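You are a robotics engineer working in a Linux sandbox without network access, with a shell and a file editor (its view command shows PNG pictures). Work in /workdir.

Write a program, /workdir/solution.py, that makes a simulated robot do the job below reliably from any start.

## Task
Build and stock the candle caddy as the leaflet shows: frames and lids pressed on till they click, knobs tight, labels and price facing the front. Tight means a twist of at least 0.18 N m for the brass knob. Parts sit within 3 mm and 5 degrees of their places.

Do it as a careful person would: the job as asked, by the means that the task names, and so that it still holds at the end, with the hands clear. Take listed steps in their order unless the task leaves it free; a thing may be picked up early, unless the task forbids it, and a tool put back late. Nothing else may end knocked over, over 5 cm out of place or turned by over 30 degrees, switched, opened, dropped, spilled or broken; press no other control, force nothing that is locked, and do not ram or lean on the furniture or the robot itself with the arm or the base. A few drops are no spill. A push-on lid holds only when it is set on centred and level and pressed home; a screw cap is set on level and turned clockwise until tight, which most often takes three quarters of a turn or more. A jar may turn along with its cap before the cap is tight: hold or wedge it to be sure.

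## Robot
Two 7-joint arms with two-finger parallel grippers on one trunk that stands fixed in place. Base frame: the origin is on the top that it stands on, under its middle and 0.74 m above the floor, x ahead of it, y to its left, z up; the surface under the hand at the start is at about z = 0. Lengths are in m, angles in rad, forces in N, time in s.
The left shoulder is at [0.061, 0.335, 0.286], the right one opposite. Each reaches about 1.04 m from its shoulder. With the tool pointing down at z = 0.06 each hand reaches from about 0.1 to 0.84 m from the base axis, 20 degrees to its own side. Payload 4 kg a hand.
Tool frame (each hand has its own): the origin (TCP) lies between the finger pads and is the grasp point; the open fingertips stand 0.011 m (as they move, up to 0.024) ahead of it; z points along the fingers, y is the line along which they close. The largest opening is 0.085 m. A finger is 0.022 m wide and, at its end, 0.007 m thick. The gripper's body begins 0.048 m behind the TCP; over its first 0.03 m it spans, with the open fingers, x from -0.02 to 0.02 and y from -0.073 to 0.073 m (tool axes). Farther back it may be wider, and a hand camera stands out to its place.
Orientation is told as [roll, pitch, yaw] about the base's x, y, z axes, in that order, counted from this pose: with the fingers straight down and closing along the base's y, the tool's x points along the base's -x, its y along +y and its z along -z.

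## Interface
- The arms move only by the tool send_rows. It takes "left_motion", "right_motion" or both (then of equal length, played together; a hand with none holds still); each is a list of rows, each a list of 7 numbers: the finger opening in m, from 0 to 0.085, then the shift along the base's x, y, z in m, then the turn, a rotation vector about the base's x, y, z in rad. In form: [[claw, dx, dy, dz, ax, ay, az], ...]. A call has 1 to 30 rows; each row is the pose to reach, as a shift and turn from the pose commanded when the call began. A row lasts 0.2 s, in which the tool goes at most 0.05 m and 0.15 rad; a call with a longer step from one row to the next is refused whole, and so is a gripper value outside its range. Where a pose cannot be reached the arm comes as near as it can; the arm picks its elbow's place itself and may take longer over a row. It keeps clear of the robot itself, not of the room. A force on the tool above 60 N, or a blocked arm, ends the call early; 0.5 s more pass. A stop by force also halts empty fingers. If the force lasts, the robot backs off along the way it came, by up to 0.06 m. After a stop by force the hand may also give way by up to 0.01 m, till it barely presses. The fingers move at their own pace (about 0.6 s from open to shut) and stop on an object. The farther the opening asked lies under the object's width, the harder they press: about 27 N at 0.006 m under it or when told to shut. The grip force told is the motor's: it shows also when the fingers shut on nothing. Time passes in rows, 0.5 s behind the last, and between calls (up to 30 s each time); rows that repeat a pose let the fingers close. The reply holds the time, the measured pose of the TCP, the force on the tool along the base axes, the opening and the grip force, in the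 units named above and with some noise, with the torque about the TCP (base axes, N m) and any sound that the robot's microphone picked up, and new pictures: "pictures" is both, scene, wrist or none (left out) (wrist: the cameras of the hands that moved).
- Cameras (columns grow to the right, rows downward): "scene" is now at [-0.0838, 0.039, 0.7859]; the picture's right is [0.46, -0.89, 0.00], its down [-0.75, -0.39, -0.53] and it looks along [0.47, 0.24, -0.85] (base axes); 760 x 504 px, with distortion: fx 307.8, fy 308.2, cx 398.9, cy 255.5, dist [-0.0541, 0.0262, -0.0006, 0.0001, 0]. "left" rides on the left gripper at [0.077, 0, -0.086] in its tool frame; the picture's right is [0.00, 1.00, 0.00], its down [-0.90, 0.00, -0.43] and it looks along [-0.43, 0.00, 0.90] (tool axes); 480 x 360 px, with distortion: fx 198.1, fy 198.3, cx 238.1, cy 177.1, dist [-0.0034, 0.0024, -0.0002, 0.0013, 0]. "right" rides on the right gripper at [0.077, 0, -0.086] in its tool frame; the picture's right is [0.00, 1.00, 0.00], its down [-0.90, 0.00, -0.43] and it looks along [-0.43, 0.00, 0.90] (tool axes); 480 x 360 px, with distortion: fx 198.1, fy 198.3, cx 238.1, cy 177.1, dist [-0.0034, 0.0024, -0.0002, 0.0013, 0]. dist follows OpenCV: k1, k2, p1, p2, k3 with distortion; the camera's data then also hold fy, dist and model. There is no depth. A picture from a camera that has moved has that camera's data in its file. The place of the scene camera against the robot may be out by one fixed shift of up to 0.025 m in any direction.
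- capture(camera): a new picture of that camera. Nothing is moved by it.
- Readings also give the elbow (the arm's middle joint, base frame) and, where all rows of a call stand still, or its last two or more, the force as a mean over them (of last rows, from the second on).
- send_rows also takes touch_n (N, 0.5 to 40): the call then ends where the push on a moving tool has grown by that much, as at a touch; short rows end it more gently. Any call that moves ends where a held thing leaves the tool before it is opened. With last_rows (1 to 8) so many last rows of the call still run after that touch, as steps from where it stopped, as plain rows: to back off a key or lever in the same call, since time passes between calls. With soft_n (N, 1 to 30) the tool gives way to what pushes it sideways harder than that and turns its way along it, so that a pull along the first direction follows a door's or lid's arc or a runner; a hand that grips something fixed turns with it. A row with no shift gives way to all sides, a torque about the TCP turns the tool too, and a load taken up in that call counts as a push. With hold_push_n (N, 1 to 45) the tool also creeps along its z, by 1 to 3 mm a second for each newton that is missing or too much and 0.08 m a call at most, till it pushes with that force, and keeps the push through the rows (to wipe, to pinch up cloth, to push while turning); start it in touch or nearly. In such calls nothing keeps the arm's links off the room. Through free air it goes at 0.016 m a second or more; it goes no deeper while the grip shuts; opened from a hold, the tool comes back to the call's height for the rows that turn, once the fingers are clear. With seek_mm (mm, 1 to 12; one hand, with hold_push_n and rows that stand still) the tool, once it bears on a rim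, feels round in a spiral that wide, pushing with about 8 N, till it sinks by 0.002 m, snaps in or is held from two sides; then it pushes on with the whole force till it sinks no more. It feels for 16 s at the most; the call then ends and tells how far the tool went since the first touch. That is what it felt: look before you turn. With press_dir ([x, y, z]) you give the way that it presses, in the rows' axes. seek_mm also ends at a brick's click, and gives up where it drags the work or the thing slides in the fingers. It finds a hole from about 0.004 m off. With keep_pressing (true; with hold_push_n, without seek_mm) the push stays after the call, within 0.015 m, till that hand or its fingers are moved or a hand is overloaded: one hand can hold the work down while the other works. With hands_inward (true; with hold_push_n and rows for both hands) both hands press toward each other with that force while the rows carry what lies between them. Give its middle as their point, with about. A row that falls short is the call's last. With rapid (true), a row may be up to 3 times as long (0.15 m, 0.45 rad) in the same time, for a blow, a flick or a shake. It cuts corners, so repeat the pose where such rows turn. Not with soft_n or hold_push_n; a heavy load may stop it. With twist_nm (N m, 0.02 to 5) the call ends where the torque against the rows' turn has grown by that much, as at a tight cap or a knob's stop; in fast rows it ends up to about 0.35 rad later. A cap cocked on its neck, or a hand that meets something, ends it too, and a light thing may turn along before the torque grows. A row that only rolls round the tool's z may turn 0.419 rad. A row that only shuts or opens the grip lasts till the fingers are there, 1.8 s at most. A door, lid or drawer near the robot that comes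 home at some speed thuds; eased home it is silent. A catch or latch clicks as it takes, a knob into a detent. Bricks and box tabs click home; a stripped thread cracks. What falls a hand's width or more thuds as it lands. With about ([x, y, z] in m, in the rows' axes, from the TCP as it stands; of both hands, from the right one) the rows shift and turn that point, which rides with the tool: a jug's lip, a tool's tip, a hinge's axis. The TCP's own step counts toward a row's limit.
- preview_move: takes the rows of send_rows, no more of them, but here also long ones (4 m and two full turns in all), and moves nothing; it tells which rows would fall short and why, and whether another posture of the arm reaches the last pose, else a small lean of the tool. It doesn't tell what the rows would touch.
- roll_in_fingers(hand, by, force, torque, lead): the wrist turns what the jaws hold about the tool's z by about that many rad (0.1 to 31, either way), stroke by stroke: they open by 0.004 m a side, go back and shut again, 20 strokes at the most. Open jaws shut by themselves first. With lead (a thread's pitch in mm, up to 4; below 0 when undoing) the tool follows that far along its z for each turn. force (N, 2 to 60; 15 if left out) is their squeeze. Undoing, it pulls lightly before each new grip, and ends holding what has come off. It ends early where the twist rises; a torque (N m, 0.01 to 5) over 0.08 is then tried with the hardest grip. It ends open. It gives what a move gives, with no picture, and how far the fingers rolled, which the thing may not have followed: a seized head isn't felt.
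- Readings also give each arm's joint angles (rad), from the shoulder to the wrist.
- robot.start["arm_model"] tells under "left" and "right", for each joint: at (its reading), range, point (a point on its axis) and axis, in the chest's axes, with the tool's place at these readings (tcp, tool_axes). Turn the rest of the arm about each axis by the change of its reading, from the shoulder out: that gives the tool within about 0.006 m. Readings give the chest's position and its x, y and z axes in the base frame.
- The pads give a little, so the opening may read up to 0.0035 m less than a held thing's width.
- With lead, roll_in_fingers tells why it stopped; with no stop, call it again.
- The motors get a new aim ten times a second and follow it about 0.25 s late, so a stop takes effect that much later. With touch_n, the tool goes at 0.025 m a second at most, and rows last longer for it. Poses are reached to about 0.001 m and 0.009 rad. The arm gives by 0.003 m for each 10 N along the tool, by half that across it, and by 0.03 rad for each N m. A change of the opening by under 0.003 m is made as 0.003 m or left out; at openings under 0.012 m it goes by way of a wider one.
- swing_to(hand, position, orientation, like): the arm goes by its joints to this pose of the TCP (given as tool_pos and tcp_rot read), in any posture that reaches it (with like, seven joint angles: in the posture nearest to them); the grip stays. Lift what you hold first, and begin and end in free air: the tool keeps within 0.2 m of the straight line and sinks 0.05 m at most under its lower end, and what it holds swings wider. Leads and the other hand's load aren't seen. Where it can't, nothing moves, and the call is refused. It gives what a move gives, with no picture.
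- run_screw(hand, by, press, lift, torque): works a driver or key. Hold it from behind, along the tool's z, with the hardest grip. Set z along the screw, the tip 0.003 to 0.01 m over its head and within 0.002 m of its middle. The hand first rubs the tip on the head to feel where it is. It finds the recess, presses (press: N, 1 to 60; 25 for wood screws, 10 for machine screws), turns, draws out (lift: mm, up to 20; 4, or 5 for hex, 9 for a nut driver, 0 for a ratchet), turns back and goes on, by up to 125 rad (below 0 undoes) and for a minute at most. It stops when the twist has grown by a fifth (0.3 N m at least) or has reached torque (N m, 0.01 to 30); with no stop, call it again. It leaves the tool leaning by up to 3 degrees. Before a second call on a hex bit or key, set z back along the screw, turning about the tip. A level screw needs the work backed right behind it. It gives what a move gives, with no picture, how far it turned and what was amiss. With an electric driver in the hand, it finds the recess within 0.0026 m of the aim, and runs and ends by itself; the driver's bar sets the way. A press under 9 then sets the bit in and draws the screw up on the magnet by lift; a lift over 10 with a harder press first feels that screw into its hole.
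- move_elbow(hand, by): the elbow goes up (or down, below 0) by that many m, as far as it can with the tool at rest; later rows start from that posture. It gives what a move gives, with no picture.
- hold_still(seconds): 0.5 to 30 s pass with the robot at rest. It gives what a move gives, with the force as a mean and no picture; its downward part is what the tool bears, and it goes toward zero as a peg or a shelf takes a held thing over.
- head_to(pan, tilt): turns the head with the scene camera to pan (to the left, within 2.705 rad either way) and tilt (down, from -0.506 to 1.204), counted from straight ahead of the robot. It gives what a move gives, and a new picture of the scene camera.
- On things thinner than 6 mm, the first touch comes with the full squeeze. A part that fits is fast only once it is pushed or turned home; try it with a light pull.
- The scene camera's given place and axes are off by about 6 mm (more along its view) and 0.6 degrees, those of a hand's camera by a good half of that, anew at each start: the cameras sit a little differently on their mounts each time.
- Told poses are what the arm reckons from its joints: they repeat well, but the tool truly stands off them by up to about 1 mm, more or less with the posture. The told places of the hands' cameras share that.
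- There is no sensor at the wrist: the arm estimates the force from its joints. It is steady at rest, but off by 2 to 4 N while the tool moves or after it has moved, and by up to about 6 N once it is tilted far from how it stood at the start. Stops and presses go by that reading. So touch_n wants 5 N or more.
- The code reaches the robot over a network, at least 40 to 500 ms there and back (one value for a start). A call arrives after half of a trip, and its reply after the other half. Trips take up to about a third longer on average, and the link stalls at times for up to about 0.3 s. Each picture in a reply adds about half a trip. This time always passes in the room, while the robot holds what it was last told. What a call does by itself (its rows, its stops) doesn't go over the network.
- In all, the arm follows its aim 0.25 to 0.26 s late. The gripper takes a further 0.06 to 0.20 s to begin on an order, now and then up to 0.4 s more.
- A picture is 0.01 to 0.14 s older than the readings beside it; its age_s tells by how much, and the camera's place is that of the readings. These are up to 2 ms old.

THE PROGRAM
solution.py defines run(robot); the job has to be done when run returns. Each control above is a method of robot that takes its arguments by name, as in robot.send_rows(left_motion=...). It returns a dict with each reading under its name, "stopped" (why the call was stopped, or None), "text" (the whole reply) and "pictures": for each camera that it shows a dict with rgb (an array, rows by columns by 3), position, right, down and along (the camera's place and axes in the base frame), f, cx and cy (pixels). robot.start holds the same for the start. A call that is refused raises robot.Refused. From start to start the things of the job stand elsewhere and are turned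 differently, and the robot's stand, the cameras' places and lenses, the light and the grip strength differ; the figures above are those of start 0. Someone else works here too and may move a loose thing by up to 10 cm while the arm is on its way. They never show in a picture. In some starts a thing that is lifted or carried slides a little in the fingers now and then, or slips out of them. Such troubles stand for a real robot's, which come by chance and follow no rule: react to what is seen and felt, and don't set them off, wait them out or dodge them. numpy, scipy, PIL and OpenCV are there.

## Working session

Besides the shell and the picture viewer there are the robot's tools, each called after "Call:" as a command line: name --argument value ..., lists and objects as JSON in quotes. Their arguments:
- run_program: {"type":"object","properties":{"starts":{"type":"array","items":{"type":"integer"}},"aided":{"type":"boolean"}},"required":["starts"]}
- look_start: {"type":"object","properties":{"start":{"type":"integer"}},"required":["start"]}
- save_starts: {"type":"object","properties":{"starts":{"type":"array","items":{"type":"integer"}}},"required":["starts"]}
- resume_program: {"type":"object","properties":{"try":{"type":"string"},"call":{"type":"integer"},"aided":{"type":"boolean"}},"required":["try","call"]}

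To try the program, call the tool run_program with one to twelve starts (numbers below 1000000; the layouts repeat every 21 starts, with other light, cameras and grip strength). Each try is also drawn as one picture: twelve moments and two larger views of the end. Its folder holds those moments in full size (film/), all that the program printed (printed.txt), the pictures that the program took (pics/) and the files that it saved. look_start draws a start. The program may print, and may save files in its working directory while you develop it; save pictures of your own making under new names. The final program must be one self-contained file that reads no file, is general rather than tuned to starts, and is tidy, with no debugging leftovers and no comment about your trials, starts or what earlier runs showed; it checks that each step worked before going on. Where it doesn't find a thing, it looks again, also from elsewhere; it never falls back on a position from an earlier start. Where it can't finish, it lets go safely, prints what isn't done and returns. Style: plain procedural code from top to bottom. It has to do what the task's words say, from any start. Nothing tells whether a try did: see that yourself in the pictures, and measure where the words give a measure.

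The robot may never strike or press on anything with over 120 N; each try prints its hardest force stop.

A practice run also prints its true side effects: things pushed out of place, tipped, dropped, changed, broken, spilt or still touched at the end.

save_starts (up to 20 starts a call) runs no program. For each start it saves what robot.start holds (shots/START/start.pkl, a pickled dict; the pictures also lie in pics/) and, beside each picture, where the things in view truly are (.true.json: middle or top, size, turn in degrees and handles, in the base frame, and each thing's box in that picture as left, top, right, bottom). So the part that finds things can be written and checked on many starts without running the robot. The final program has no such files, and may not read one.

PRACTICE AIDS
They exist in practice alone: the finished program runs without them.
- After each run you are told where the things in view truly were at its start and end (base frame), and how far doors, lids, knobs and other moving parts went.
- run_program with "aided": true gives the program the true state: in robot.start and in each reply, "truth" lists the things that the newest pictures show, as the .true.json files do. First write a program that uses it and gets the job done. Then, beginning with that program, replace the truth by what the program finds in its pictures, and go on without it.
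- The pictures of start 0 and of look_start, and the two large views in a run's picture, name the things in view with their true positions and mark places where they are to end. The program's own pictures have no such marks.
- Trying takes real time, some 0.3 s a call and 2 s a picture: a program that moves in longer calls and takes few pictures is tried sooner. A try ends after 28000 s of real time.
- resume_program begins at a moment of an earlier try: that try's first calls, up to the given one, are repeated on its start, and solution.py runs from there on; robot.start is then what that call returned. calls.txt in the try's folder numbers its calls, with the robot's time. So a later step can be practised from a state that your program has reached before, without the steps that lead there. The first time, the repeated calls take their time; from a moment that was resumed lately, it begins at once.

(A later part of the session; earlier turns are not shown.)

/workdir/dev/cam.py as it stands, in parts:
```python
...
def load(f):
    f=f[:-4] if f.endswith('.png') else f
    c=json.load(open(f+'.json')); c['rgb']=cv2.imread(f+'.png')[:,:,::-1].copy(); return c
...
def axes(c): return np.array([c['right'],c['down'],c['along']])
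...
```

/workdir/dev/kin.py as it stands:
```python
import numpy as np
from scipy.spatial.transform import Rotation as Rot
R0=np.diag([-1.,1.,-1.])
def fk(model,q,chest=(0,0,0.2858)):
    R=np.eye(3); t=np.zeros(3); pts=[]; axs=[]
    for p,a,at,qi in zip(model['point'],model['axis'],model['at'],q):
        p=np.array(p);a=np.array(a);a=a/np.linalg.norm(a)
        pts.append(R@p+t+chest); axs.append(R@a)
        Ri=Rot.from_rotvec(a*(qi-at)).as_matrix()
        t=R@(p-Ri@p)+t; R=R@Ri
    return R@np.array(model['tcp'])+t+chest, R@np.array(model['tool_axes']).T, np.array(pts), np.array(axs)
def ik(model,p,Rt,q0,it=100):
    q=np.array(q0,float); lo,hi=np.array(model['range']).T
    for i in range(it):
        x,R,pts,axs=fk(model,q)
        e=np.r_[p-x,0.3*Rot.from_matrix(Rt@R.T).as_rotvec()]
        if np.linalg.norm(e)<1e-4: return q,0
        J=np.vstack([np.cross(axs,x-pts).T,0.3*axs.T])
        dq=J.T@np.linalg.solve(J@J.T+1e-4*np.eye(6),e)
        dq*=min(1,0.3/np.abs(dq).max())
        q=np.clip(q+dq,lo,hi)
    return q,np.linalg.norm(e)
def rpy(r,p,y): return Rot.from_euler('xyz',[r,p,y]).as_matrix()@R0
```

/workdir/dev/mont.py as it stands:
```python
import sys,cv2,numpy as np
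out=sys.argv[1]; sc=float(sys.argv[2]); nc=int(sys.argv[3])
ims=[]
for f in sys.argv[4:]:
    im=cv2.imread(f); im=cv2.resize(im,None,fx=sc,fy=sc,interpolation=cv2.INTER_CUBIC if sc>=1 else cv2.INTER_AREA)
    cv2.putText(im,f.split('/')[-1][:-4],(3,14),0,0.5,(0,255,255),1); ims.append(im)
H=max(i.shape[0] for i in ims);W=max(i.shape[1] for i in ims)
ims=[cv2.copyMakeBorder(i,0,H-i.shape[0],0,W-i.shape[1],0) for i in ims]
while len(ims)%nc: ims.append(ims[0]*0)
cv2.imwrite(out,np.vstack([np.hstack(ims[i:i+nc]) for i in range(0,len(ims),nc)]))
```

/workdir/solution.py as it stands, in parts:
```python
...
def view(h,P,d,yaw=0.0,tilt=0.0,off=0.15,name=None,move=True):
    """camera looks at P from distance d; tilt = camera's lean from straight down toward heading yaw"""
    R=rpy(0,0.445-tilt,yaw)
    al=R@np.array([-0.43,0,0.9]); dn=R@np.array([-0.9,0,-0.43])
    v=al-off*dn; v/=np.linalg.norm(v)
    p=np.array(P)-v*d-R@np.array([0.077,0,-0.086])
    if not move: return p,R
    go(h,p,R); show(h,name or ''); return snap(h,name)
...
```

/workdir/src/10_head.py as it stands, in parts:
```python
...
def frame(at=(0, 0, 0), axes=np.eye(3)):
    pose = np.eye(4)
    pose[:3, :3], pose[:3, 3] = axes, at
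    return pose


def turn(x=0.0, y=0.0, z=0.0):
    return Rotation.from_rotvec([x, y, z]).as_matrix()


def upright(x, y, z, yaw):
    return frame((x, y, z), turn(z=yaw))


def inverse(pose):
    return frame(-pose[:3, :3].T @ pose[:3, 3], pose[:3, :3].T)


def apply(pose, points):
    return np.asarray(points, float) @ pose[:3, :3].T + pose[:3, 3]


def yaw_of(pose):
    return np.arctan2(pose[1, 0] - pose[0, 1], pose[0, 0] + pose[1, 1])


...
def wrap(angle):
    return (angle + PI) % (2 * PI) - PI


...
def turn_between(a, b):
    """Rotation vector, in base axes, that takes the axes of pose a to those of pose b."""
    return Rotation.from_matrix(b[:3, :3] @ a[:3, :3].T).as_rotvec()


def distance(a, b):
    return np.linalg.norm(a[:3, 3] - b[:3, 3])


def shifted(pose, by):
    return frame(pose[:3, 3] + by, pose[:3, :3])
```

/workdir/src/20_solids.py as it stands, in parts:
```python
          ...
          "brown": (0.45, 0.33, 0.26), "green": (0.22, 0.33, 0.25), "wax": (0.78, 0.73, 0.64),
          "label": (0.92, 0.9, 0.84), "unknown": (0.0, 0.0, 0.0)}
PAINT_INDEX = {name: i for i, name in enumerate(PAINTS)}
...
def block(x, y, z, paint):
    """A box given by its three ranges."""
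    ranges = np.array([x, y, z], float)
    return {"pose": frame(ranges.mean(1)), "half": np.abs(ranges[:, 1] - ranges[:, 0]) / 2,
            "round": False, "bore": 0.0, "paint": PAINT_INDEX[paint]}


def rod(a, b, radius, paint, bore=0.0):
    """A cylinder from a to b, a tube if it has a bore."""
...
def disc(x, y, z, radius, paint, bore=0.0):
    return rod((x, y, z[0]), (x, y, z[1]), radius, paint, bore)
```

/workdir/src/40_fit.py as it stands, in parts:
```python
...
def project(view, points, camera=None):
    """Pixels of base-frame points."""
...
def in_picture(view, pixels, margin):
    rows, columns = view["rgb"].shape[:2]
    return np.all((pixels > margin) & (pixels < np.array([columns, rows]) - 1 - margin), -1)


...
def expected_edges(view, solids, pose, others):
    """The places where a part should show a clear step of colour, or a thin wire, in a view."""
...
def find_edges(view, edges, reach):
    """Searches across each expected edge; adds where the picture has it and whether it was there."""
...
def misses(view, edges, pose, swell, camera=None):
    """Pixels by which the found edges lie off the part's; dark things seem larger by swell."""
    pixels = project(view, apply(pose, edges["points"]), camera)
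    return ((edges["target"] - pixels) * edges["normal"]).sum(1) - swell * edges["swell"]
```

View /workdir/tmp/a.png

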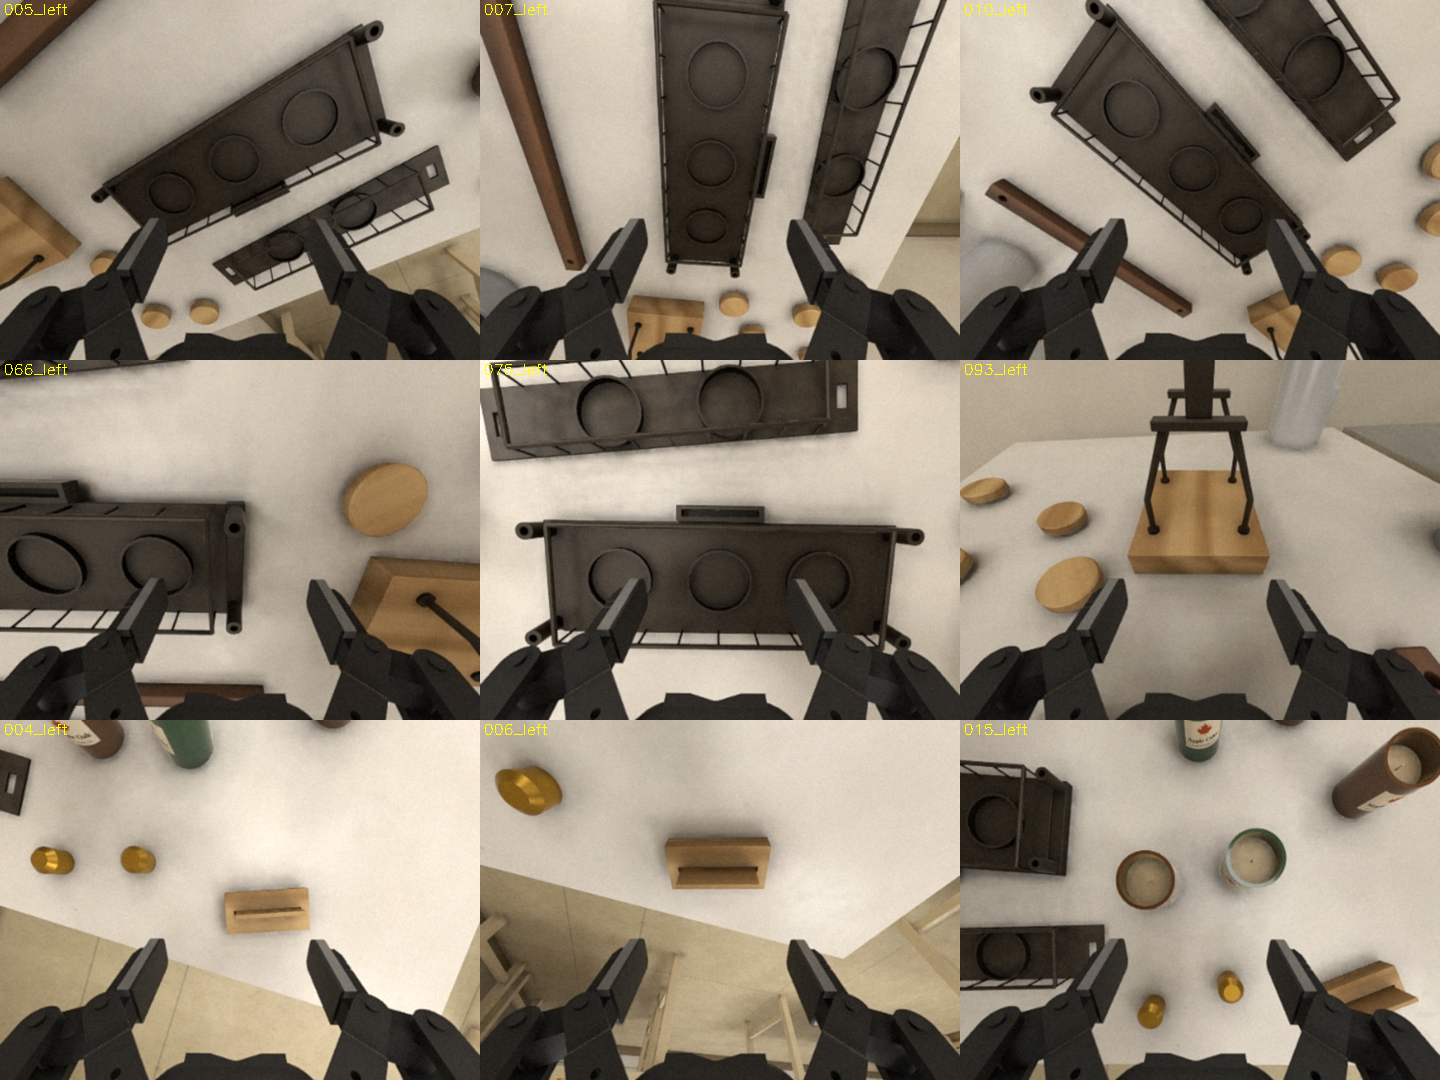

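```bash
cd /workdir; python3 dev/mont.py tmp/a.png 1 4 runs/004_start0/pics/0{05,07,09,12,14,16,19,21,23,25,28,30}_left.png; ls pics; ls start0/pics
```

```text
000_left.json
000_left.png
000_right.json
000_right.png
000_scene.json
000_scene.png
```

View /workdir/tmp/a.png

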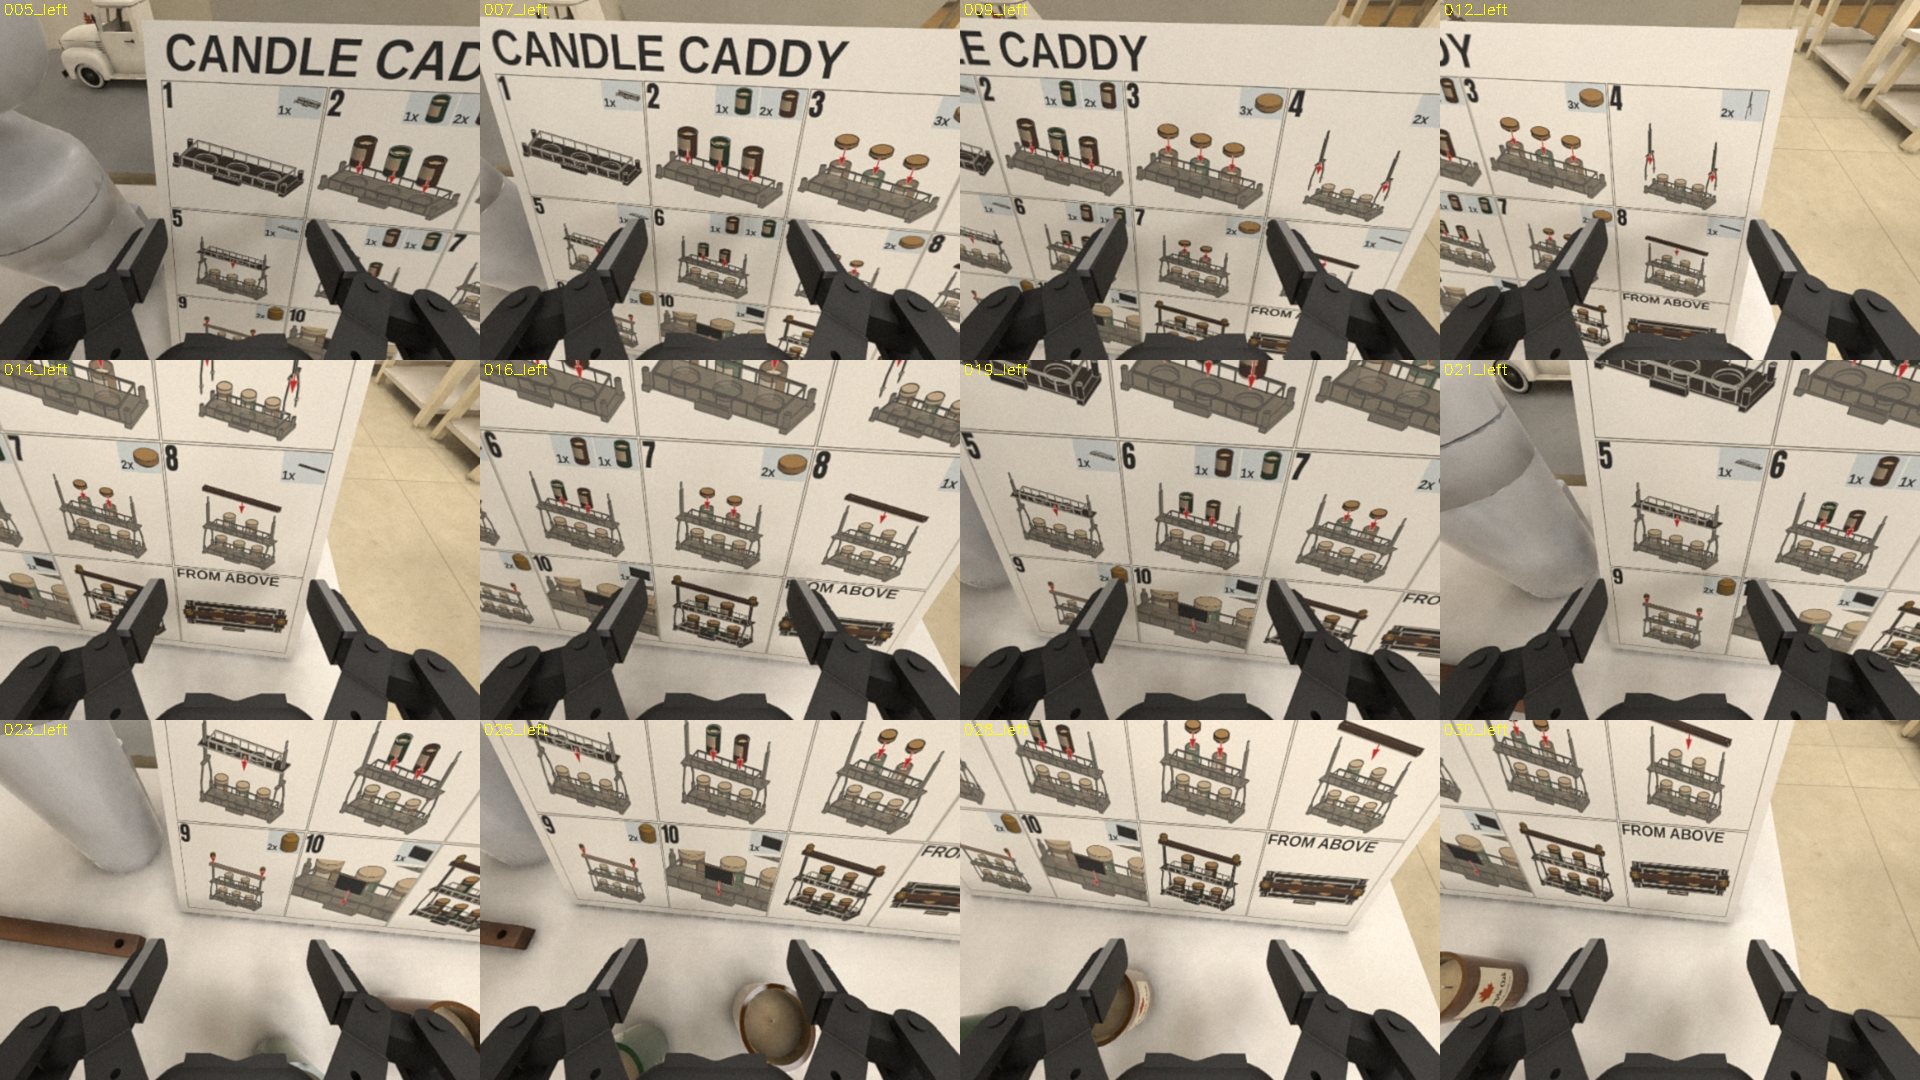

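```bash
cd /workdir
cat > src/22_parts.py <<'EOF'

def fence(half_x, half_y, foot, top):
    """A rail on balusters round a tray."""
    solids = []
    for side in (-1, 1):
        solids += [rod((-half_x, side * half_y, top), (half_x, side * half_y, top), 0.0018, "iron"),
                   rod((side * half_x, -half_y, top), (side * half_x, half_y, top), 0.0018, "iron")]
        solids += [disc(x, side * half_y, (foot, top), 0.0008, "iron") for x in np.linspace(-half_x, half_x, 9)]
    return solids


def jar(colour):
    return [disc(0, 0, (0, 0.062), 0.0235, colour, bore=0.0204), disc(0, 0, (0, 0.0488), 0.0205, "wax")]


# Each part stands on z = 0 of its own frame. The caddy's length is x, and its front faces -y.
SIDES = (-1, 1)
POST_X, POST_Y = 0.145, 0.042
SHAPES = {
    "base": [block((-0.14, 0.14), (-0.05, 0.05), (0.010, 0.0117), "iron"),
             block((-0.0358, 0.0358), (-0.064, -0.05), (0.004, 0.018), "iron"),
             block((-0.0315, 0.0315), (-0.0606, -0.0546), (0.0179, 0.01805), "hole")]
    + fence(0.128, 0.047, 0.0117, 0.0347)
    + [block((i * 0.138, i * 0.152), (-0.05, 0.05), (0, 0.011), "iron") for i in SIDES]
    + [disc(i * POST_X, j * POST_Y, (0.011, 0.036), 0.0062, "iron") for i in SIDES for j in SIDES]
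    + [disc(i * POST_X, j * POST_Y, (0.0359, 0.03605), 0.0032, "hole") for i in SIDES for j in SIDES],
    "tier": [block((-0.1403, 0.1403), (-0.029, 0.029), (0, 0.003), "iron")]
    + fence(0.1206, 0.028, 0.003, 0.025)
    + [block((i * 0.1497, i * 0.158), (-0.029, 0.029), (0, 0.003), "iron") for i in SIDES]
    + [block((i * 0.13, i * 0.155), (j * 0.0097, j * 0.0288), (0, 0.003), "iron") for i in SIDES for j in SIDES],
    "frame": [block((-0.003, 0.003), (-0.008, 0.008), (0.1155, 0.2225), "iron"),
              block((-0.006, 0.006), (-0.029, 0.029), (0.110, 0.1157), "iron"),
              disc(0, 0, (0.2225, 0.25), 0.003, "steel")]
    + [disc(0, j * POST_Y, (0, 0.057), 0.0026, "iron") for j in SIDES]
    + [disc(0, j * POST_Y, (0.022, 0.0257), 0.0056, "iron") for j in SIDES]
    + [rod((0, j * POST_Y, 0.057), (0, j * 0.0225, 0.110), 0.0026, "iron") for j in SIDES],
    "bar": [block((-0.163, 0.163), (-0.0105, 0.0105), (0, 0.016), "walnut")]
    + [disc(i * POST_X, 0, (0.0159, 0.01605), 0.0042, "hole") for i in SIDES],
    "brown candle": jar("brown"),
    "green candle": jar("green"),
    "lid": [disc(0, 0, (0.007, 0.017), 0.0245, "oak"), disc(0, 0, (0, 0.007), 0.02, "unknown")],
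    "knob": [disc(0, 0, (0, 0.02), 0.0128, "brass"), disc(0, 0, (0.02, 0.024), 0.009, "brass")],
    "sign": [block((-0.03, 0.03), (-0.002, 0.002), (0, 0.034), "oak")],
    "stand": [block((-0.04, 0.04), (-0.02, 0.02), (0, 0.0155), "oak")],
    "rack": [block((-0.073, 0.073), (-0.06, 0.06), (0, 0.028), "oak")],
}


def tip_of(gap):
    """How far the fingertips stand ahead of the tool point."""
    return 0.011 + 0.013 * (1 - min(gap / 0.085, 1) ** 2.3)


def hand_solids(gap):
    """Fingers, linkage, body, wrist and camera, in the tool's frame."""
    tip, inner = tip_of(gap), gap / 2
    solids = [disc(0, 0, (-0.15, -0.078), 0.04, "unknown"), disc(0, 0, (-0.35, -0.14), 0.047, "unknown"),
              block((-0.02, 0.02), (-0.064 - gap / 9, 0.064 + gap / 9), (-0.1, -0.048), "unknown"),
              block((0.03, 0.1), (-0.05, 0.05), (-0.14, -0.09), "unknown")]
    for side in SIDES:
        solids += [block((-0.011, 0.011), (side * inner, side * (inner + 0.008)), (tip - 0.02, tip), "unknown"),
                   block((-0.012, 0.012), (side * inner, side * (inner + 0.015)), (tip - 0.04, tip - 0.018), "unknown"),
                   block((-0.02, 0.02), (side * (inner - 0.004), side * (inner + 0.03)), (-0.05, tip - 0.038), "unknown")]
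    return solids


def surface_points(solids, spacing=0.007):
    """Points spread over the surfaces of solids."""
    clouds = []
    for solid in solids:
        half = solid["half"]
        grid = np.stack(np.meshgrid(*(np.linspace(-1, 1, int(2 * h / spacing) + 2) for h in half)), -1).reshape(-1, 3)
        grid = grid[np.abs(grid).max(1) == 1]
        if solid["round"]:
            grid[:, :2] *= np.abs(grid[:, :2]).max(1, keepdims=True) / (np.hypot(grid[:, :1], grid[:, 1:2]) + 1e-9)
        clouds.append(apply(solid["pose"], grid * half))
    cloud = np.vstack(clouds)
    return cloud[np.unique(np.round(cloud / 0.003), axis=0, return_index=True)[1]]


def bounds_of(points):
    return block(*zip(points.min(0), points.max(0)), "unknown")


def nearest(solids, points):
    """The least distance between solids and points; below zero where a point lies inside."""
    least = np.inf
    for solid in solids:
        local = np.abs(apply(inverse(solid["pose"]), points))
        if solid["round"]:
            beyond = np.column_stack([np.hypot(local[:, 0], local[:, 1]), local[:, 2]]) - solid["half"][1:]
        else:
            beyond = local - solid["half"]
        gaps = np.linalg.norm(np.maximum(beyond, 0), axis=1) + np.minimum(beyond.max(1), 0)
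        least = min(least, gaps.min(initial=np.inf))
    return least


SURFACES = {kind: surface_points(solids) for kind, solids in SHAPES.items()}

EOF
sed -i 's/"label": (0.92, 0.9, 0.84), "unknown"/"label": (0.92, 0.9, 0.84), "steel": (0.6, 0.6, 0.6), "unknown"/' src/20_solids.py
cat > src/30_arms.py <<'EOF'

# ---------------------------------------------------------------- moving the arms

UPPER_ARM, FOREARM, WRIST_TO_TOOL = 0.42, 0.314, 0.31
OPEN = 0.085


def call(control, **arguments):
    """Uses one of the robot's controls and keeps its readings."""
    reply = getattr(state["robot"], control)(**arguments)
    state["readings"].update(reply)
    return reply


def reading(hand, name):
    return np.array(state["readings"][hand + "_" + name], float)


def tool(hand):
    return frame(reading(hand, "tool_pos"), Rotation.from_euler("xyz", reading(hand, "tcp_rot")).as_matrix() @ DOWN)


def pointing(at, heading, lean=0.0):
    """A tool pose with the camera on the side of heading; the hand leans to that side by lean."""
    return frame(at, turn(z=heading + PI) @ turn(y=-lean) @ DOWN)


def wrist_roll(hand, pose):
    """The last joint's angle (of a left arm, elbow up) at a tool pose, or None if that is out of reach."""
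    wrist = pose[:3, 3] - WRIST_TO_TOOL * pose[:3, 2] - state["shoulder"][hand]
    reach = np.linalg.norm(wrist)
    if not 0.255 < reach < 0.712:
        return None
    slope = np.arccos(wrist[2] / reach) + np.arccos((reach ** 2 + FOREARM ** 2 - UPPER_ARM ** 2) / (2 * reach * FOREARM))
    local = (turn(z=np.arctan2(wrist[1], wrist[0])) @ turn(y=slope)).T @ pose[:3, :3]
    bend, roll = np.arccos(local[2, 2]), np.arctan2(-local[2, 1], local[2, 0])
    return roll if 0.25 < bend < 1.95 and abs(roll) < 2.85 and local[0, 2] > 0 else None


def follow(hand, poses, gap=None, **options):
    """Sends the tool through poses, one row each. Returns the last reply."""
    state["gap"][hand] = state["gap"][hand] if gap is None else gap
    for first in range(0, len(poses), 21):
        aim, some = state["aim"][hand], poses[first:first + 21]
        rows = [[float(v) for v in (state["gap"][hand], *(pose[:3, 3] - aim[:3, 3]), *turn_between(aim, pose))]
                for pose in some]
        reply = call("send_rows", **{hand + "_motion": rows}, **options)
        now = tool(hand)
        astray = distance(now, some[-1]) > 0.004 or np.linalg.norm(turn_between(now, some[-1])) > 0.03
        state["aim"][hand] = now if reply["stopped"] or astray or "hold_push_n" in options else some[-1]
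        if reply["stopped"]:
            break
    return reply


def line(start, goal, step=0.04, swing=0.13):
    """Poses on the straight way from start to goal."""
    rotation = turn_between(start, goal)
    count = int(max(distance(start, goal) / step, np.linalg.norm(rotation) / swing)) + 1
    return [frame(start[:3, 3] + share * (goal[:3, 3] - start[:3, 3]), turn(*(share * rotation)) @ start[:3, :3])
            for share in np.arange(1, count + 1) / count]


def glide(hand, goal, step=0.04, **options):
    return follow(hand, line(state["aim"][hand], goal, step), **options)


def set_gap(hand, gap):
    """Opens or shuts the fingers; returns the opening that they come to."""
    follow(hand, [state["aim"][hand]], gap)
    return float(reading(hand, "finger_gap"))


def polar(hand, pose):
    """Radius, bearing and height of a tool pose round its shoulder, and its roll, pitch and yaw."""
    x, y, _ = pose[:3, 3] - state["shoulder"][hand]
    angles = Rotation.from_matrix(pose[:3, :3] @ DOWN).as_euler("xyz")
    roll = wrist_roll(hand, pose)
    if roll is None:
        roll = reading(hand, "joint angles")[6] * (1 if hand == "left" else -1)
    middle = np.arctan2(y, x) - PI - roll
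    return np.array([np.hypot(x, y), np.arctan2(y, x), pose[2, 3], *angles[:2], middle + wrap(angles[2] - middle)])


def arc(hand, corners):
    """Poses along a path given by polar corners."""
    poses = []
    for a, b in zip(corners, corners[1:]):
        length = np.linalg.norm((b - a)[:3] * (1, max(a[0], b[0]), 1))
        count = int(np.ceil(max(length / 0.04, np.linalg.norm((b - a)[3:]) / 0.125) - 0.01))
        for radius, bearing, height, *angles in np.linspace(a, b, count + 1)[1:]:
            at = state["shoulder"][hand][:2] + radius * np.array([np.cos(bearing), np.sin(bearing)])
            poses.append(frame((*at, height), Rotation.from_euler("xyz", angles).as_matrix() @ DOWN))
    return poses


def obstacles(leave_out=()):
    """Points on the robot's own columns and on all things but those left out."""
    return np.vstack([state["columns"]] + [apply(thing["pose"], SURFACES[thing["kind"]]) for thing in state["things"]
                                           if not any(thing is other for other in leave_out)])


def clearance(solids, pose, points):
    """The room between points and solids that ride on a tool at pose."""
    local = apply(inverse(pose), points)
    corners = np.vstack([apply(solid["pose"], CORNERS * solid["half"]) for solid in solids])
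    close = np.all((local > corners.min(0) - 0.05) & (local < corners.max(0) + 0.05), axis=1)
    return min(nearest(solids, local[close]), 0.05)


def route(hand, start, goal, load=None):
    """The shortest clear way up, round and down to goal, or None. A load is (thing, its pose in the tool)."""
    solids, points = hand_solids(state["gap"][hand] if load is None else 0.06), obstacles(load[:1] if load else ())
    if load:
        box = bounds_of(SURFACES[load[0]["kind"]])
        solids.append(dict(box, pose=load[1] @ box["pose"]))
    a, b = polar(hand, start), polar(hand, goal)
    rooms = [clearance(solids, pose, points) for pose in (start, goal)]
    for margin in (0.03, 0.015):
        for height in np.arange(max(a[2], b[2]), 0.5, 0.04):
            for most, least in ((1, 0), (0.52, 0.28), (0.42, 0.36), (0.3, 0.2)):
                up, down = (np.r_[np.clip(end[0], least, most), end[1], height, end[3:]] for end in (a, b))
                poses = arc(hand, [a, up, down, b])
                rolls = [wrist_roll(hand, pose) for pose in poses[2:]]
                if None in rolls or np.abs(np.diff(rolls)).max(initial=0) > 1:
                    continue
                if all(clearance(solids, pose, points) > min([margin] + [
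                        room - 0.002 + 0.15 * distance(pose, end) for room, end in zip(rooms, (start, goal))])
                       for pose in poses):
                    return poses or [goal]
    return None

EOF
python3 - <<'EOF'
import sys; sys.path.insert(0,'/workdir/dev')
import os; os.chdir('/workdir')
from eng import *
import kin
print({k:len(v) for k,v in SURFACES.items()})
d=pickle.load(open('shots/0/start.pkl','rb'))
state.update(readings=d,shoulder={h:np.array(d['arm_model'][h]['point'][0])*(1,1,0)+(0,0,0.286) for h in('left','right')})
rng=np.random.default_rng(0)
for h in ('left','right'):
  for i in range(6):
    q=np.array([rng.uniform(-1,1),rng.uniform(0,1),0,rng.uniform(1,2.3),rng.uniform(-.5,.5),rng.uniform(.5,1.8),rng.uniform(-2.7,2.7)])
    p,R,_,_=kin.fk(d['arm_model'][h],q)
    print(h,q[6],wrist_roll(h,frame(p,R)))
P=pointing((0,0,0),0.3,0.2);print(P)
EOF
```

```text
{'base': 2576, 'tier': 1604, 'frame': 400, 'bar': 698, 'brown candle': 590, 'green candle': 590, 'lid': 287, 'knob': 110, 'sign': 120, 'stand': 254, 'rack': 1148}
left 2.2288801172996973 2.224539256299581
left -2.6852120990812005 -2.685699458876427
left 0.22389058934509531 0.21925121923218113
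left 0.7948233625009506 0.7907594927293025
left 0.8124800918462083 0.8116058536356996
left -1.0246938719816394 -1.0269746589507036
right -0.9619052881899124 0.9626860228777689
right 0.665210581304629 -0.6624214753481728
right -2.3837326120519506 2.3855700731893417
right -2.419084974252188 2.4234423928236772
right 0.9287723409643407 -0.9247037176503822
right 2.306634586566484 -2.3036461523449727
[[ 0.9363  0.2955 -0.1898  0.    ]
 [ 0.2896 -0.9553 -0.0587  0.    ]
 [-0.1987  0.     -0.9801  0.    ]
 [ 0.      0.      0.      1.    ]]
```

```bash
cd /workdir; cat > src/45_pose.py <<'EOF'

def nudge(change):
    return frame(change[:3], turn(*change[3:]))


def solve(residuals, change, spread, scale):
    """Robust least squares for a small change, whose parts are expected within their spread."""
    for _ in range(4):
        misfit = residuals(change)
        slopes = np.column_stack([(residuals(change + step) - misfit) / 1e-5 for step in 1e-5 * np.eye(len(change))])
        weights = min(1, 60 / len(misfit)) / (scale ** 2 + misfit ** 2) / (1 + (misfit / (3 * scale)) ** 2)
        change = change - np.linalg.solve((slopes.T * weights) @ slopes + np.diag(spread ** -2.0),
                                          (slopes.T * weights) @ misfit + change / spread ** 2)
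    return change


def surroundings(view, thing):
    """What may hide a thing in a view, or lie behind it."""
    near = [other for other in state["things"] if other is not thing and (
        in_picture(view, project(view, apply(other["pose"], SURFACES[other["kind"]][::20])), -20).any())]
    return [(hand_solids(view["gap"]), view["tool"])] + [(SHAPES[other["kind"]], other["pose"]) for other in near]


def fit(view, thing, spread, reaches=(5, 3, 2), pivot=None):
    """Moves a thing's pose onto the edges in a view, by about spread along and round the pivot's axes.

    Returns the pose, the share of the expected edges that are there, and their number."""
    pivot = thing["pose"] if pivot is None else pivot
    rest, others = inverse(pivot) @ thing["pose"], surroundings(view, thing)
    change = np.zeros(6)
    for reach in reaches:
        edges = expected_edges(view, SHAPES[thing["kind"]], pivot @ nudge(change) @ rest, others)
        edges = edges and find_edges(view, edges, reach)
        if edges is None or edges["found"].sum() < 8:
            return thing["pose"], 0.0, 0
        change = solve(lambda c: misses(view, edges, pivot @ nudge(c) @ rest, SWELL)[edges["found"]],
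                       change, np.array(spread), reach / 6)
    pose = pivot @ nudge(change) @ rest
    agree = edges["found"] & (np.abs(misses(view, edges, pose, SWELL)) < 0.8)
    return pose, agree.mean(), agree.sum()


def take_view(hand):
    """A picture from a hand's camera, with the table's colour as white."""
    picture = call("capture", camera=hand)["pictures"][hand]
    rgb = np.array(picture["rgb"], np.float32)
    brightness = rgb.sum(2)
    u, _, v = np.linalg.svd(np.column_stack([picture[axis] for axis in ("right", "down", "along")]))
    told = frame(picture["position"], u @ v)
    return {"rgb": rgb / np.median(rgb[brightness > np.percentile(brightness, 70)], axis=0),
            "told": told, "camera": told @ state["mount"][hand], "tool": tool(hand),
            "gap": float(reading(hand, "finger_gap")), "dist": np.array(picture["dist"], float),
            "lens": np.array([[picture["f"], 0, picture["cx"]], [0, picture["fy"], picture["cy"]], [0, 0, 1]], float)}

EOF
sed -i 's/^CORNERS = \(.*\)$/CORNERS = \1\nSWELL = -0.1                           # pixels by which dark things seem larger/' src/40_fit.py
cat > dev/xp.py <<'EOF'

# ---- experiment helpers
import pickle, time
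np.set_printoptions(precision=4,suppress=True,linewidth=170)
M0=np.array([0.0011,-0.0041,-0.0001,0.0019,-0.002,-0.0045])
TABLE=(0.01,0.01,1e-5,1e-5,1e-5,0.1)
HELD=(0.003,0.001,0.003,0.01,0.05,0.01)
def xinit(robot):
    s=robot.start
    state.update(robot=robot,readings=dict(s),shoulder={'left':np.array([0.06,0.33,0.286]),'right':np.array([0.06,-0.33,0.286])},
      gap={h:min(0.085,s[h+'_finger_gap']) for h in('left','right')},mount={'left':nudge(M0),'right':np.eye(4)})
    state['aim']={h:tool(h) for h in('left','right')}
    state['columns']=np.vstack([surface_points([disc(0.06,y,(0,0.4),0.05,'unknown')],0.015) for y in(0.33,-0.33)])
    T=[]
    def add(k,x,y,z,a): T.append(dict(kind=k,pose=upright(x,y,z,a))); return T[-1]
    r=np.radians
    X=dict(base=add('base',0.3665,0.2261,0,1.4985),tier=add('tier',0.5129,0.2587,0,1.5938),bar=add('bar',0.178,0.2217,0,1.495),rack=add('rack',0.2838,-0.0961,0,1.438),
      f1=add('frame',0.2893,-0.0531,0.006,1.44),f2=add('frame',0.278,-0.141,0.006,1.44),stand=add('stand',0.5519,0.6859,0,1.9466),sign=add('sign',0.5519,0.6859,0.006,1.9466),
      b1=add('brown candle',0.438,0.478,0,r(98)),b2=add('brown candle',0.344,0.687,0,r(103)),b3=add('brown candle',0.243,0.618,0,r(174)),
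      g1=add('green candle',0.421,0.565,0,r(43)),g2=add('green candle',0.281,0.519,0,r(104)),k1=add('knob',0.571,0.471,0,0),k2=add('knob',0.544,0.552,0,0))
    for i,(x,y) in enumerate([(0.403,-0.022),(0.439,-0.112),(0.564,0.027),(0.528,-0.05),(0.563,-0.187)]): X[f'l{i+1}']=add('lid',x,y,0,0)
    state['things']=T
    return X
def show(tag,h='left',text=False):
    s=state['readings']; T=tool(h); A=state['aim'][h]
    print(f"{tag}: t {s['t']} p {T[:3,3]} off {1000*(T[:3,3]-A[:3,3]).round(4)} {1000*turn_between(A,T).round(3)} F {s[h+'_wrist_force']} M {s[h+'_moment']} gap {s[h+'_finger_gap']} {s[h+'_grip_force']} q3 {s[h+'_joint angles'][2]} stop {s['stopped']}")
    if text: print('   TEXT',[l for l in s['text'].split('\n') if not l.startswith(('left_','right_','chest','head','t:'))])
def trav(h,goal,load=None,gap=None):
    if gap is not None: state['gap'][h]=gap
    t=time.time(); r=route(h,state['aim'][h],goal,load); t=time.time()-t
    if r is None: raise Exception('no route')
    follow(h,r); show(f'trav {len(r)} rows {t:.2f}s zmax {max(p[2,3] for p in r):.2f}',h)
def pp(P): return f"{P[:3,3]} rpy {np.degrees(Rotation.from_matrix(P[:3,:3]).as_euler('xyz')).round(2)}"
def see(h,th,spread=TABLE,pivot=None,view=None,**k):
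    v=view or take_view(h); P,q,n=fit(v,th,spread,pivot=pivot,**k)
    print('  fit',th['kind'],pp(P),'moved',1000*(P[:3,3]-th['pose'][:3,3]).round(4),(1000*turn_between(th['pose'],P)).round(1),'q',round(q,2),n); th['pose']=P
    return v
def dump(name):
    pickle.dump([(t['kind'],t['pose']) for t in state['things']],open(name+'.pkl','wb'))
def up(P,z): return shifted(P,(0,0,z))
EOF
cat > dev/ex2.py <<'EOF'
def run(robot):
    X=xinit(robot); h='left'
    trav('right',pointing((0.36,-0.33,0.42),0))
    base=X['base']; front=yaw_of(base['pose'])-PI/2
    c=X['b1']
    G=pointing((*c['pose'][:2,3],0.054),yaw_of(c['pose'])-PI/2)
    trav(h,up(G,0.06),gap=0.075); see(h,c)
    G=pointing((*c['pose'][:2,3],0.054),yaw_of(c['pose'])-PI/2)
    glide(h,G); show('at grasp'); see(h,c)
    set_gap(h,0.035); show('shut',text=True); see(h,c)
    held=inverse(tool(h))@c['pose']
    glide(h,up(G,0.04)); show('lifted',text=True); c['pose']=tool(h)@held; see(h,c,HELD,tool(h)); held=inverse(tool(h))@c['pose']
    tgt=base['pose']@frame((0.085,0,0.0117))
    P=pointing(tgt[:3,3]+(0,0,0.054),front)
    trav(h,up(P,0.04),(c,held)); c['pose']=tool(h)@held; v=see(h,c,HELD,tool(h)); see(h,base,view=v); held=inverse(tool(h))@c['pose']
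    tgt=base['pose']@frame((0.085,0,0.0117))
    P=shifted(state['aim'][h],tgt[:3,3]-c['pose'][:3,3])
    glide(h,up(P,0.009)); show('above')
    glide(h,up(P,-0.005),touch_n=6); show('touch',text=True); print('expected z',P[2,3])
    set_gap(h,0.065); show('open',text=True)
    glide(h,up(P,0.05)); c['pose']=tgt.copy(); see(h,c)
    # lid
    l=X['l3']
    G=pointing((*l['pose'][:2,3],0.0215),front)
    trav(h,up(G,0.07),gap=0.075); see(h,l)
    G=pointing((*l['pose'][:2,3],0.0215),front)
    glide(h,up(G,0.004)); show('at grasp'); see(h,l)
    set_gap(h,0.035); show('shut',text=True); see(h,l)
    held=inverse(tool(h))@l['pose']
    glide(h,up(G,0.04)); show('lifted',text=True); l['pose']=tool(h)@held; see(h,l,HELD,tool(h)); held=inverse(tool(h))@l['pose']
    # show it to the right camera
    trav(h,pointing((0.5,0.05,0.3),front),(l,held))
    trav('right',pointing((0.5,-0.08,0.3),-PI/2,1.0)); take_view('right')
    trav('right',pointing((0.36,-0.33,0.42),0))
    tgt=c['pose']@frame((0,0,0.055))
    P=pointing(tgt[:3,3]+(0,0,0.0255),front)
    trav(h,up(P,0.035),(l,held)); l['pose']=tool(h)@held; v=see(h,l,HELD,tool(h)); see(h,c,view=v); held=inverse(tool(h))@l['pose']
    tgt=c['pose']@frame((0,0,0.055))
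    P=shifted(state['aim'][h],tgt[:3,3]-l['pose'][:3,3])
    glide(h,up(P,0.010)); show('above')
    glide(h,up(P,-0.005),touch_n=6); show('touch',text=True); print('expected z',P[2,3]); take_view(h)
    for f in (10,16,22,30):
        follow(h,[state['aim'][h]]*8,hold_push_n=f); show(f'push {f}',text=True)
    take_view(h)
    set_gap(h,0.065); show('open',text=True)
    glide(h,up(P,0.05)); l['pose']=tgt.copy(); see(h,l,(0.002,0.002,0.003,0.05,0.05,1e-5))
    dump('things')
EOF
cat > dev/mk.sh <<'EOF'
#!/bin/bash
# mk.sh [experiment file]: builds solution.py
cd /workdir
if [ -n "$1" ]; then cat src/[1-8]*.py dev/xp.py $1 > solution.py; else cat src/*.py > solution.py; fi
python3 -m py_compile solution.py
EOF
chmod +x dev/mk.sh; python3 - <<'EOF'
import re
p='/workdir/src/40_fit.py';s=open(p).read()
print(s[:400])
EOF
dev/mk.sh dev/ex2.py
```

```text
# ---------------------------------------------------------------- fitting shapes to pictures

CORNERS = np.array([(x, y, z) for x in (-1, 1) for y in (-1, 1) for z in (-1, 1)], float)
SWELL = -0.1                           # pixels by which dark things seem larger


def project(view, points, camera=None):
    """Pixels of base-frame points."""
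    q = apply(inverse(view["camera"] if camera is Non
```

Call:
run_program --starts '[0]'

```text
start 0: the program ran to its end; ended at 56 s after 43 calls; force stops 0; side effects: none; picture: runs/007_start0/film.png
truly, at the start (base frame, m): caddy base middle [0.374, 0.226, 0.018], turned 86.0 degrees; upper tier middle [0.513, 0.259, 0.014], turned 91.0 degrees; wooden handle bar middle [0.18, 0.222, 0.008], turned -94.0 degrees; small brown candle middle [0.438, 0.478, 0.031], turned 98.0 degrees; small green candle middle [0.421, 0.565, 0.031], turned 43.0 degrees; small brown candle middle [0.344, 0.687, 0.031], turned 103.0 degrees; small green candle middle [0.281, 0.519, 0.031], turned 104.0 degrees; small brown candle middle [0.243, 0.618, 0.031], turned 174.0 degrees; chalk price sign middle [0.553, 0.686, 0.023], turned 111.0 degrees; end frame middle [0.278, -0.141, 0.131], turned 82.0 degrees; brass knob middle [0.571, 0.471, 0.012], turned 115.0 degrees; end frame middle [0.29, -0.052, 0.131], turned 82.0 degrees; brass knob middle [0.544, 0.552, 0.012], turned 101.0 degrees; small candle lid middle [0.564, 0.027, 0.009], turned 107.0 degrees; small candle lid middle [0.528, -0.05, 0.009], turned 111.0 degrees; small candle lid middle [0.563, -0.187, 0.009], turned 86.0 degrees
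truly, at the end (base frame, m): caddy base middle [0.374, 0.226, 0.018], turned 86.0 degrees; upper tier middle [0.513, 0.259, 0.014], turned 91.0 degrees; wooden handle bar middle [0.18, 0.222, 0.008], turned -94.0 degrees; small brown candle middle [0.376, 0.311, 0.043], turned 87.0 degrees; small green candle middle [0.421, 0.565, 0.031], turned 43.0 degrees; small green candle middle [0.281, 0.519, 0.031], turned 104.0 degrees; small brown candle middle [0.243, 0.618, 0.031], turned 174.0 degrees; chalk price sign middle [0.553, 0.686, 0.023], turned 111.0 degrees; end frame middle [0.278, -0.141, 0.131], turned 82.0 degrees; end frame middle [0.29, -0.052, 0.131], turned 82.0 degrees; brass knob middle [0.544, 0.552, 0.012], turned 101.0 degrees; small candle lid middle [0.376, 0.312, 0.078], turned 104.0 degrees; small candle lid middle [0.528, -0.05, 0.009], turned 111.0 degrees; small candle lid middle [0.563, -0.187, 0.009], turned 86.0 degrees; small candle lid middle [0.403, -0.022, 0.009], turned 117.0 degrees; small candle lid middle [0.439, -0.112, 0.009], turned 90.0 degrees
0.1, -0.2] M [-0.04, -0.2, 0.1] gap 0.0852 0.1 q3 0.464 stop None
trav 14 rows 0.01s zmax 0.30: t 42.2 p [0.3721 0.3113 0.1269] off [-0.8  0.3 -0.3] [-0. -2. -1.] F [-1.7, 0.9, -0.3] M [-0.16, -0.33, 0.06] gap 0.0484 27.0 q3 0.073 stop None
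  fit lid [0.3697 0.3103 0.1016] rpy [-2.97  1.22 -3.1 ] moved [-0.3  0.  -0.1] [-13.4  18.5   0.1] q 0.96 50
  fit brown candle [0.3724 0.3111 0.0117] rpy [ 0.    0.   83.16] moved [-0.5  0.1 -0. ] [-0.  0.  0.] q 0.9 18
above: t 43.1 p [0.3754 0.3117 0.102 ] off [-0.2 -0.  -0.3] [ 0.  0. -1.] F [-0.4, 0.9, 0.2] M [-0.12, -0.03, -0.02] gap 0.0484 26.3 q3 0.066 stop None
touch: t 44.3 p [0.3754 0.3113 0.0948] off [0. 0. 0.] [0. 0. 0.] F [-0.8, 0.1, 1.4] M [0.06, -0.18, 0.03] gap 0.0484 27.0 q3 0.065 stop stopped in row 1 (left hand): the force on the tool changed by as much as was asked; the commanded pose now lies on the row's line, as far along as the tool got
   TEXT ["left joints allow a turn about the tool's z of: [4.363, -4.363]", 'stops so far: 1', "stopped in row 1 (left hand): the force on the tool changed by as much as was asked; the commanded pose now lies on the row's line, as far along as the tool got"]
expected z 0.09226559448692309
push 10: t 46.6 p [0.3759 0.3117 0.0934] off [0. 0. 0.] [0. 0. 0.] F [-1.1, -0.3, 9.4] M [0.03, -0.2, 0.0] gap 0.048 26.7 q3 0.065 stop None
   TEXT ["left joints allow a turn about the tool's z of: [4.363, -4.363]", 'stops so far: 1']
push 16: t 48.7 p [0.3761 0.3117 0.0933] off [0. 0. 0.] [0. 0. 0.] F [-2.2, -0.2, 14.7] M [0.01, -0.16, 0.01] gap 0.048 26.6 q3 0.065 stop None
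   TEXT ["left joints allow a turn about the tool's z of: [4.363, -4.363]", 'stops so far: 1']
push 22: t 50.9 p [0.3764 0.3118 0.0931] off [0. 0. 0.] [0. 0. 0.] F [-3.4, -0.3, 21.7] M [0.03, -0.13, -0.01] gap 0.048 27.1 q3 0.063 stop None
   TEXT ["left joints allow a turn about the tool's z of: [4.363, -4.363]", 'stops so far: 1']
push 30: t 53.0 p [0.3768 0.3116 0.0931] off [0. 0. 0.] [0. 0. 0.] F [-5.3, 0.0, 29.6] M [0.01, -0.09, -0.02] gap 0.048 26.9 q3 0.063 stop None
   TEXT ["left joints allow a turn about the tool's z of: [4.363, -4.363]", 'stops so far: 1']
open: t 55.1 p [0.3764 0.3116 0.0939] off [-0.4  0.   0.8] [0. 0. 0.] F [-1.2, 0.3, 0.0] M [-0.06, -0.21, 0.02] gap 0.0652 0.1 q3 0.063 stop None
   TEXT ["left joints allow a turn about the tool's z of: [4.363, -4.363]", 'stops so far: 1']
  fit lid [0.3756 0.3116 0.0694] rpy [-0.5   0.37 83.15] moved [3.2 0.5 2.7] [-7.4 -7.9  0. ] q 1.0 83
```

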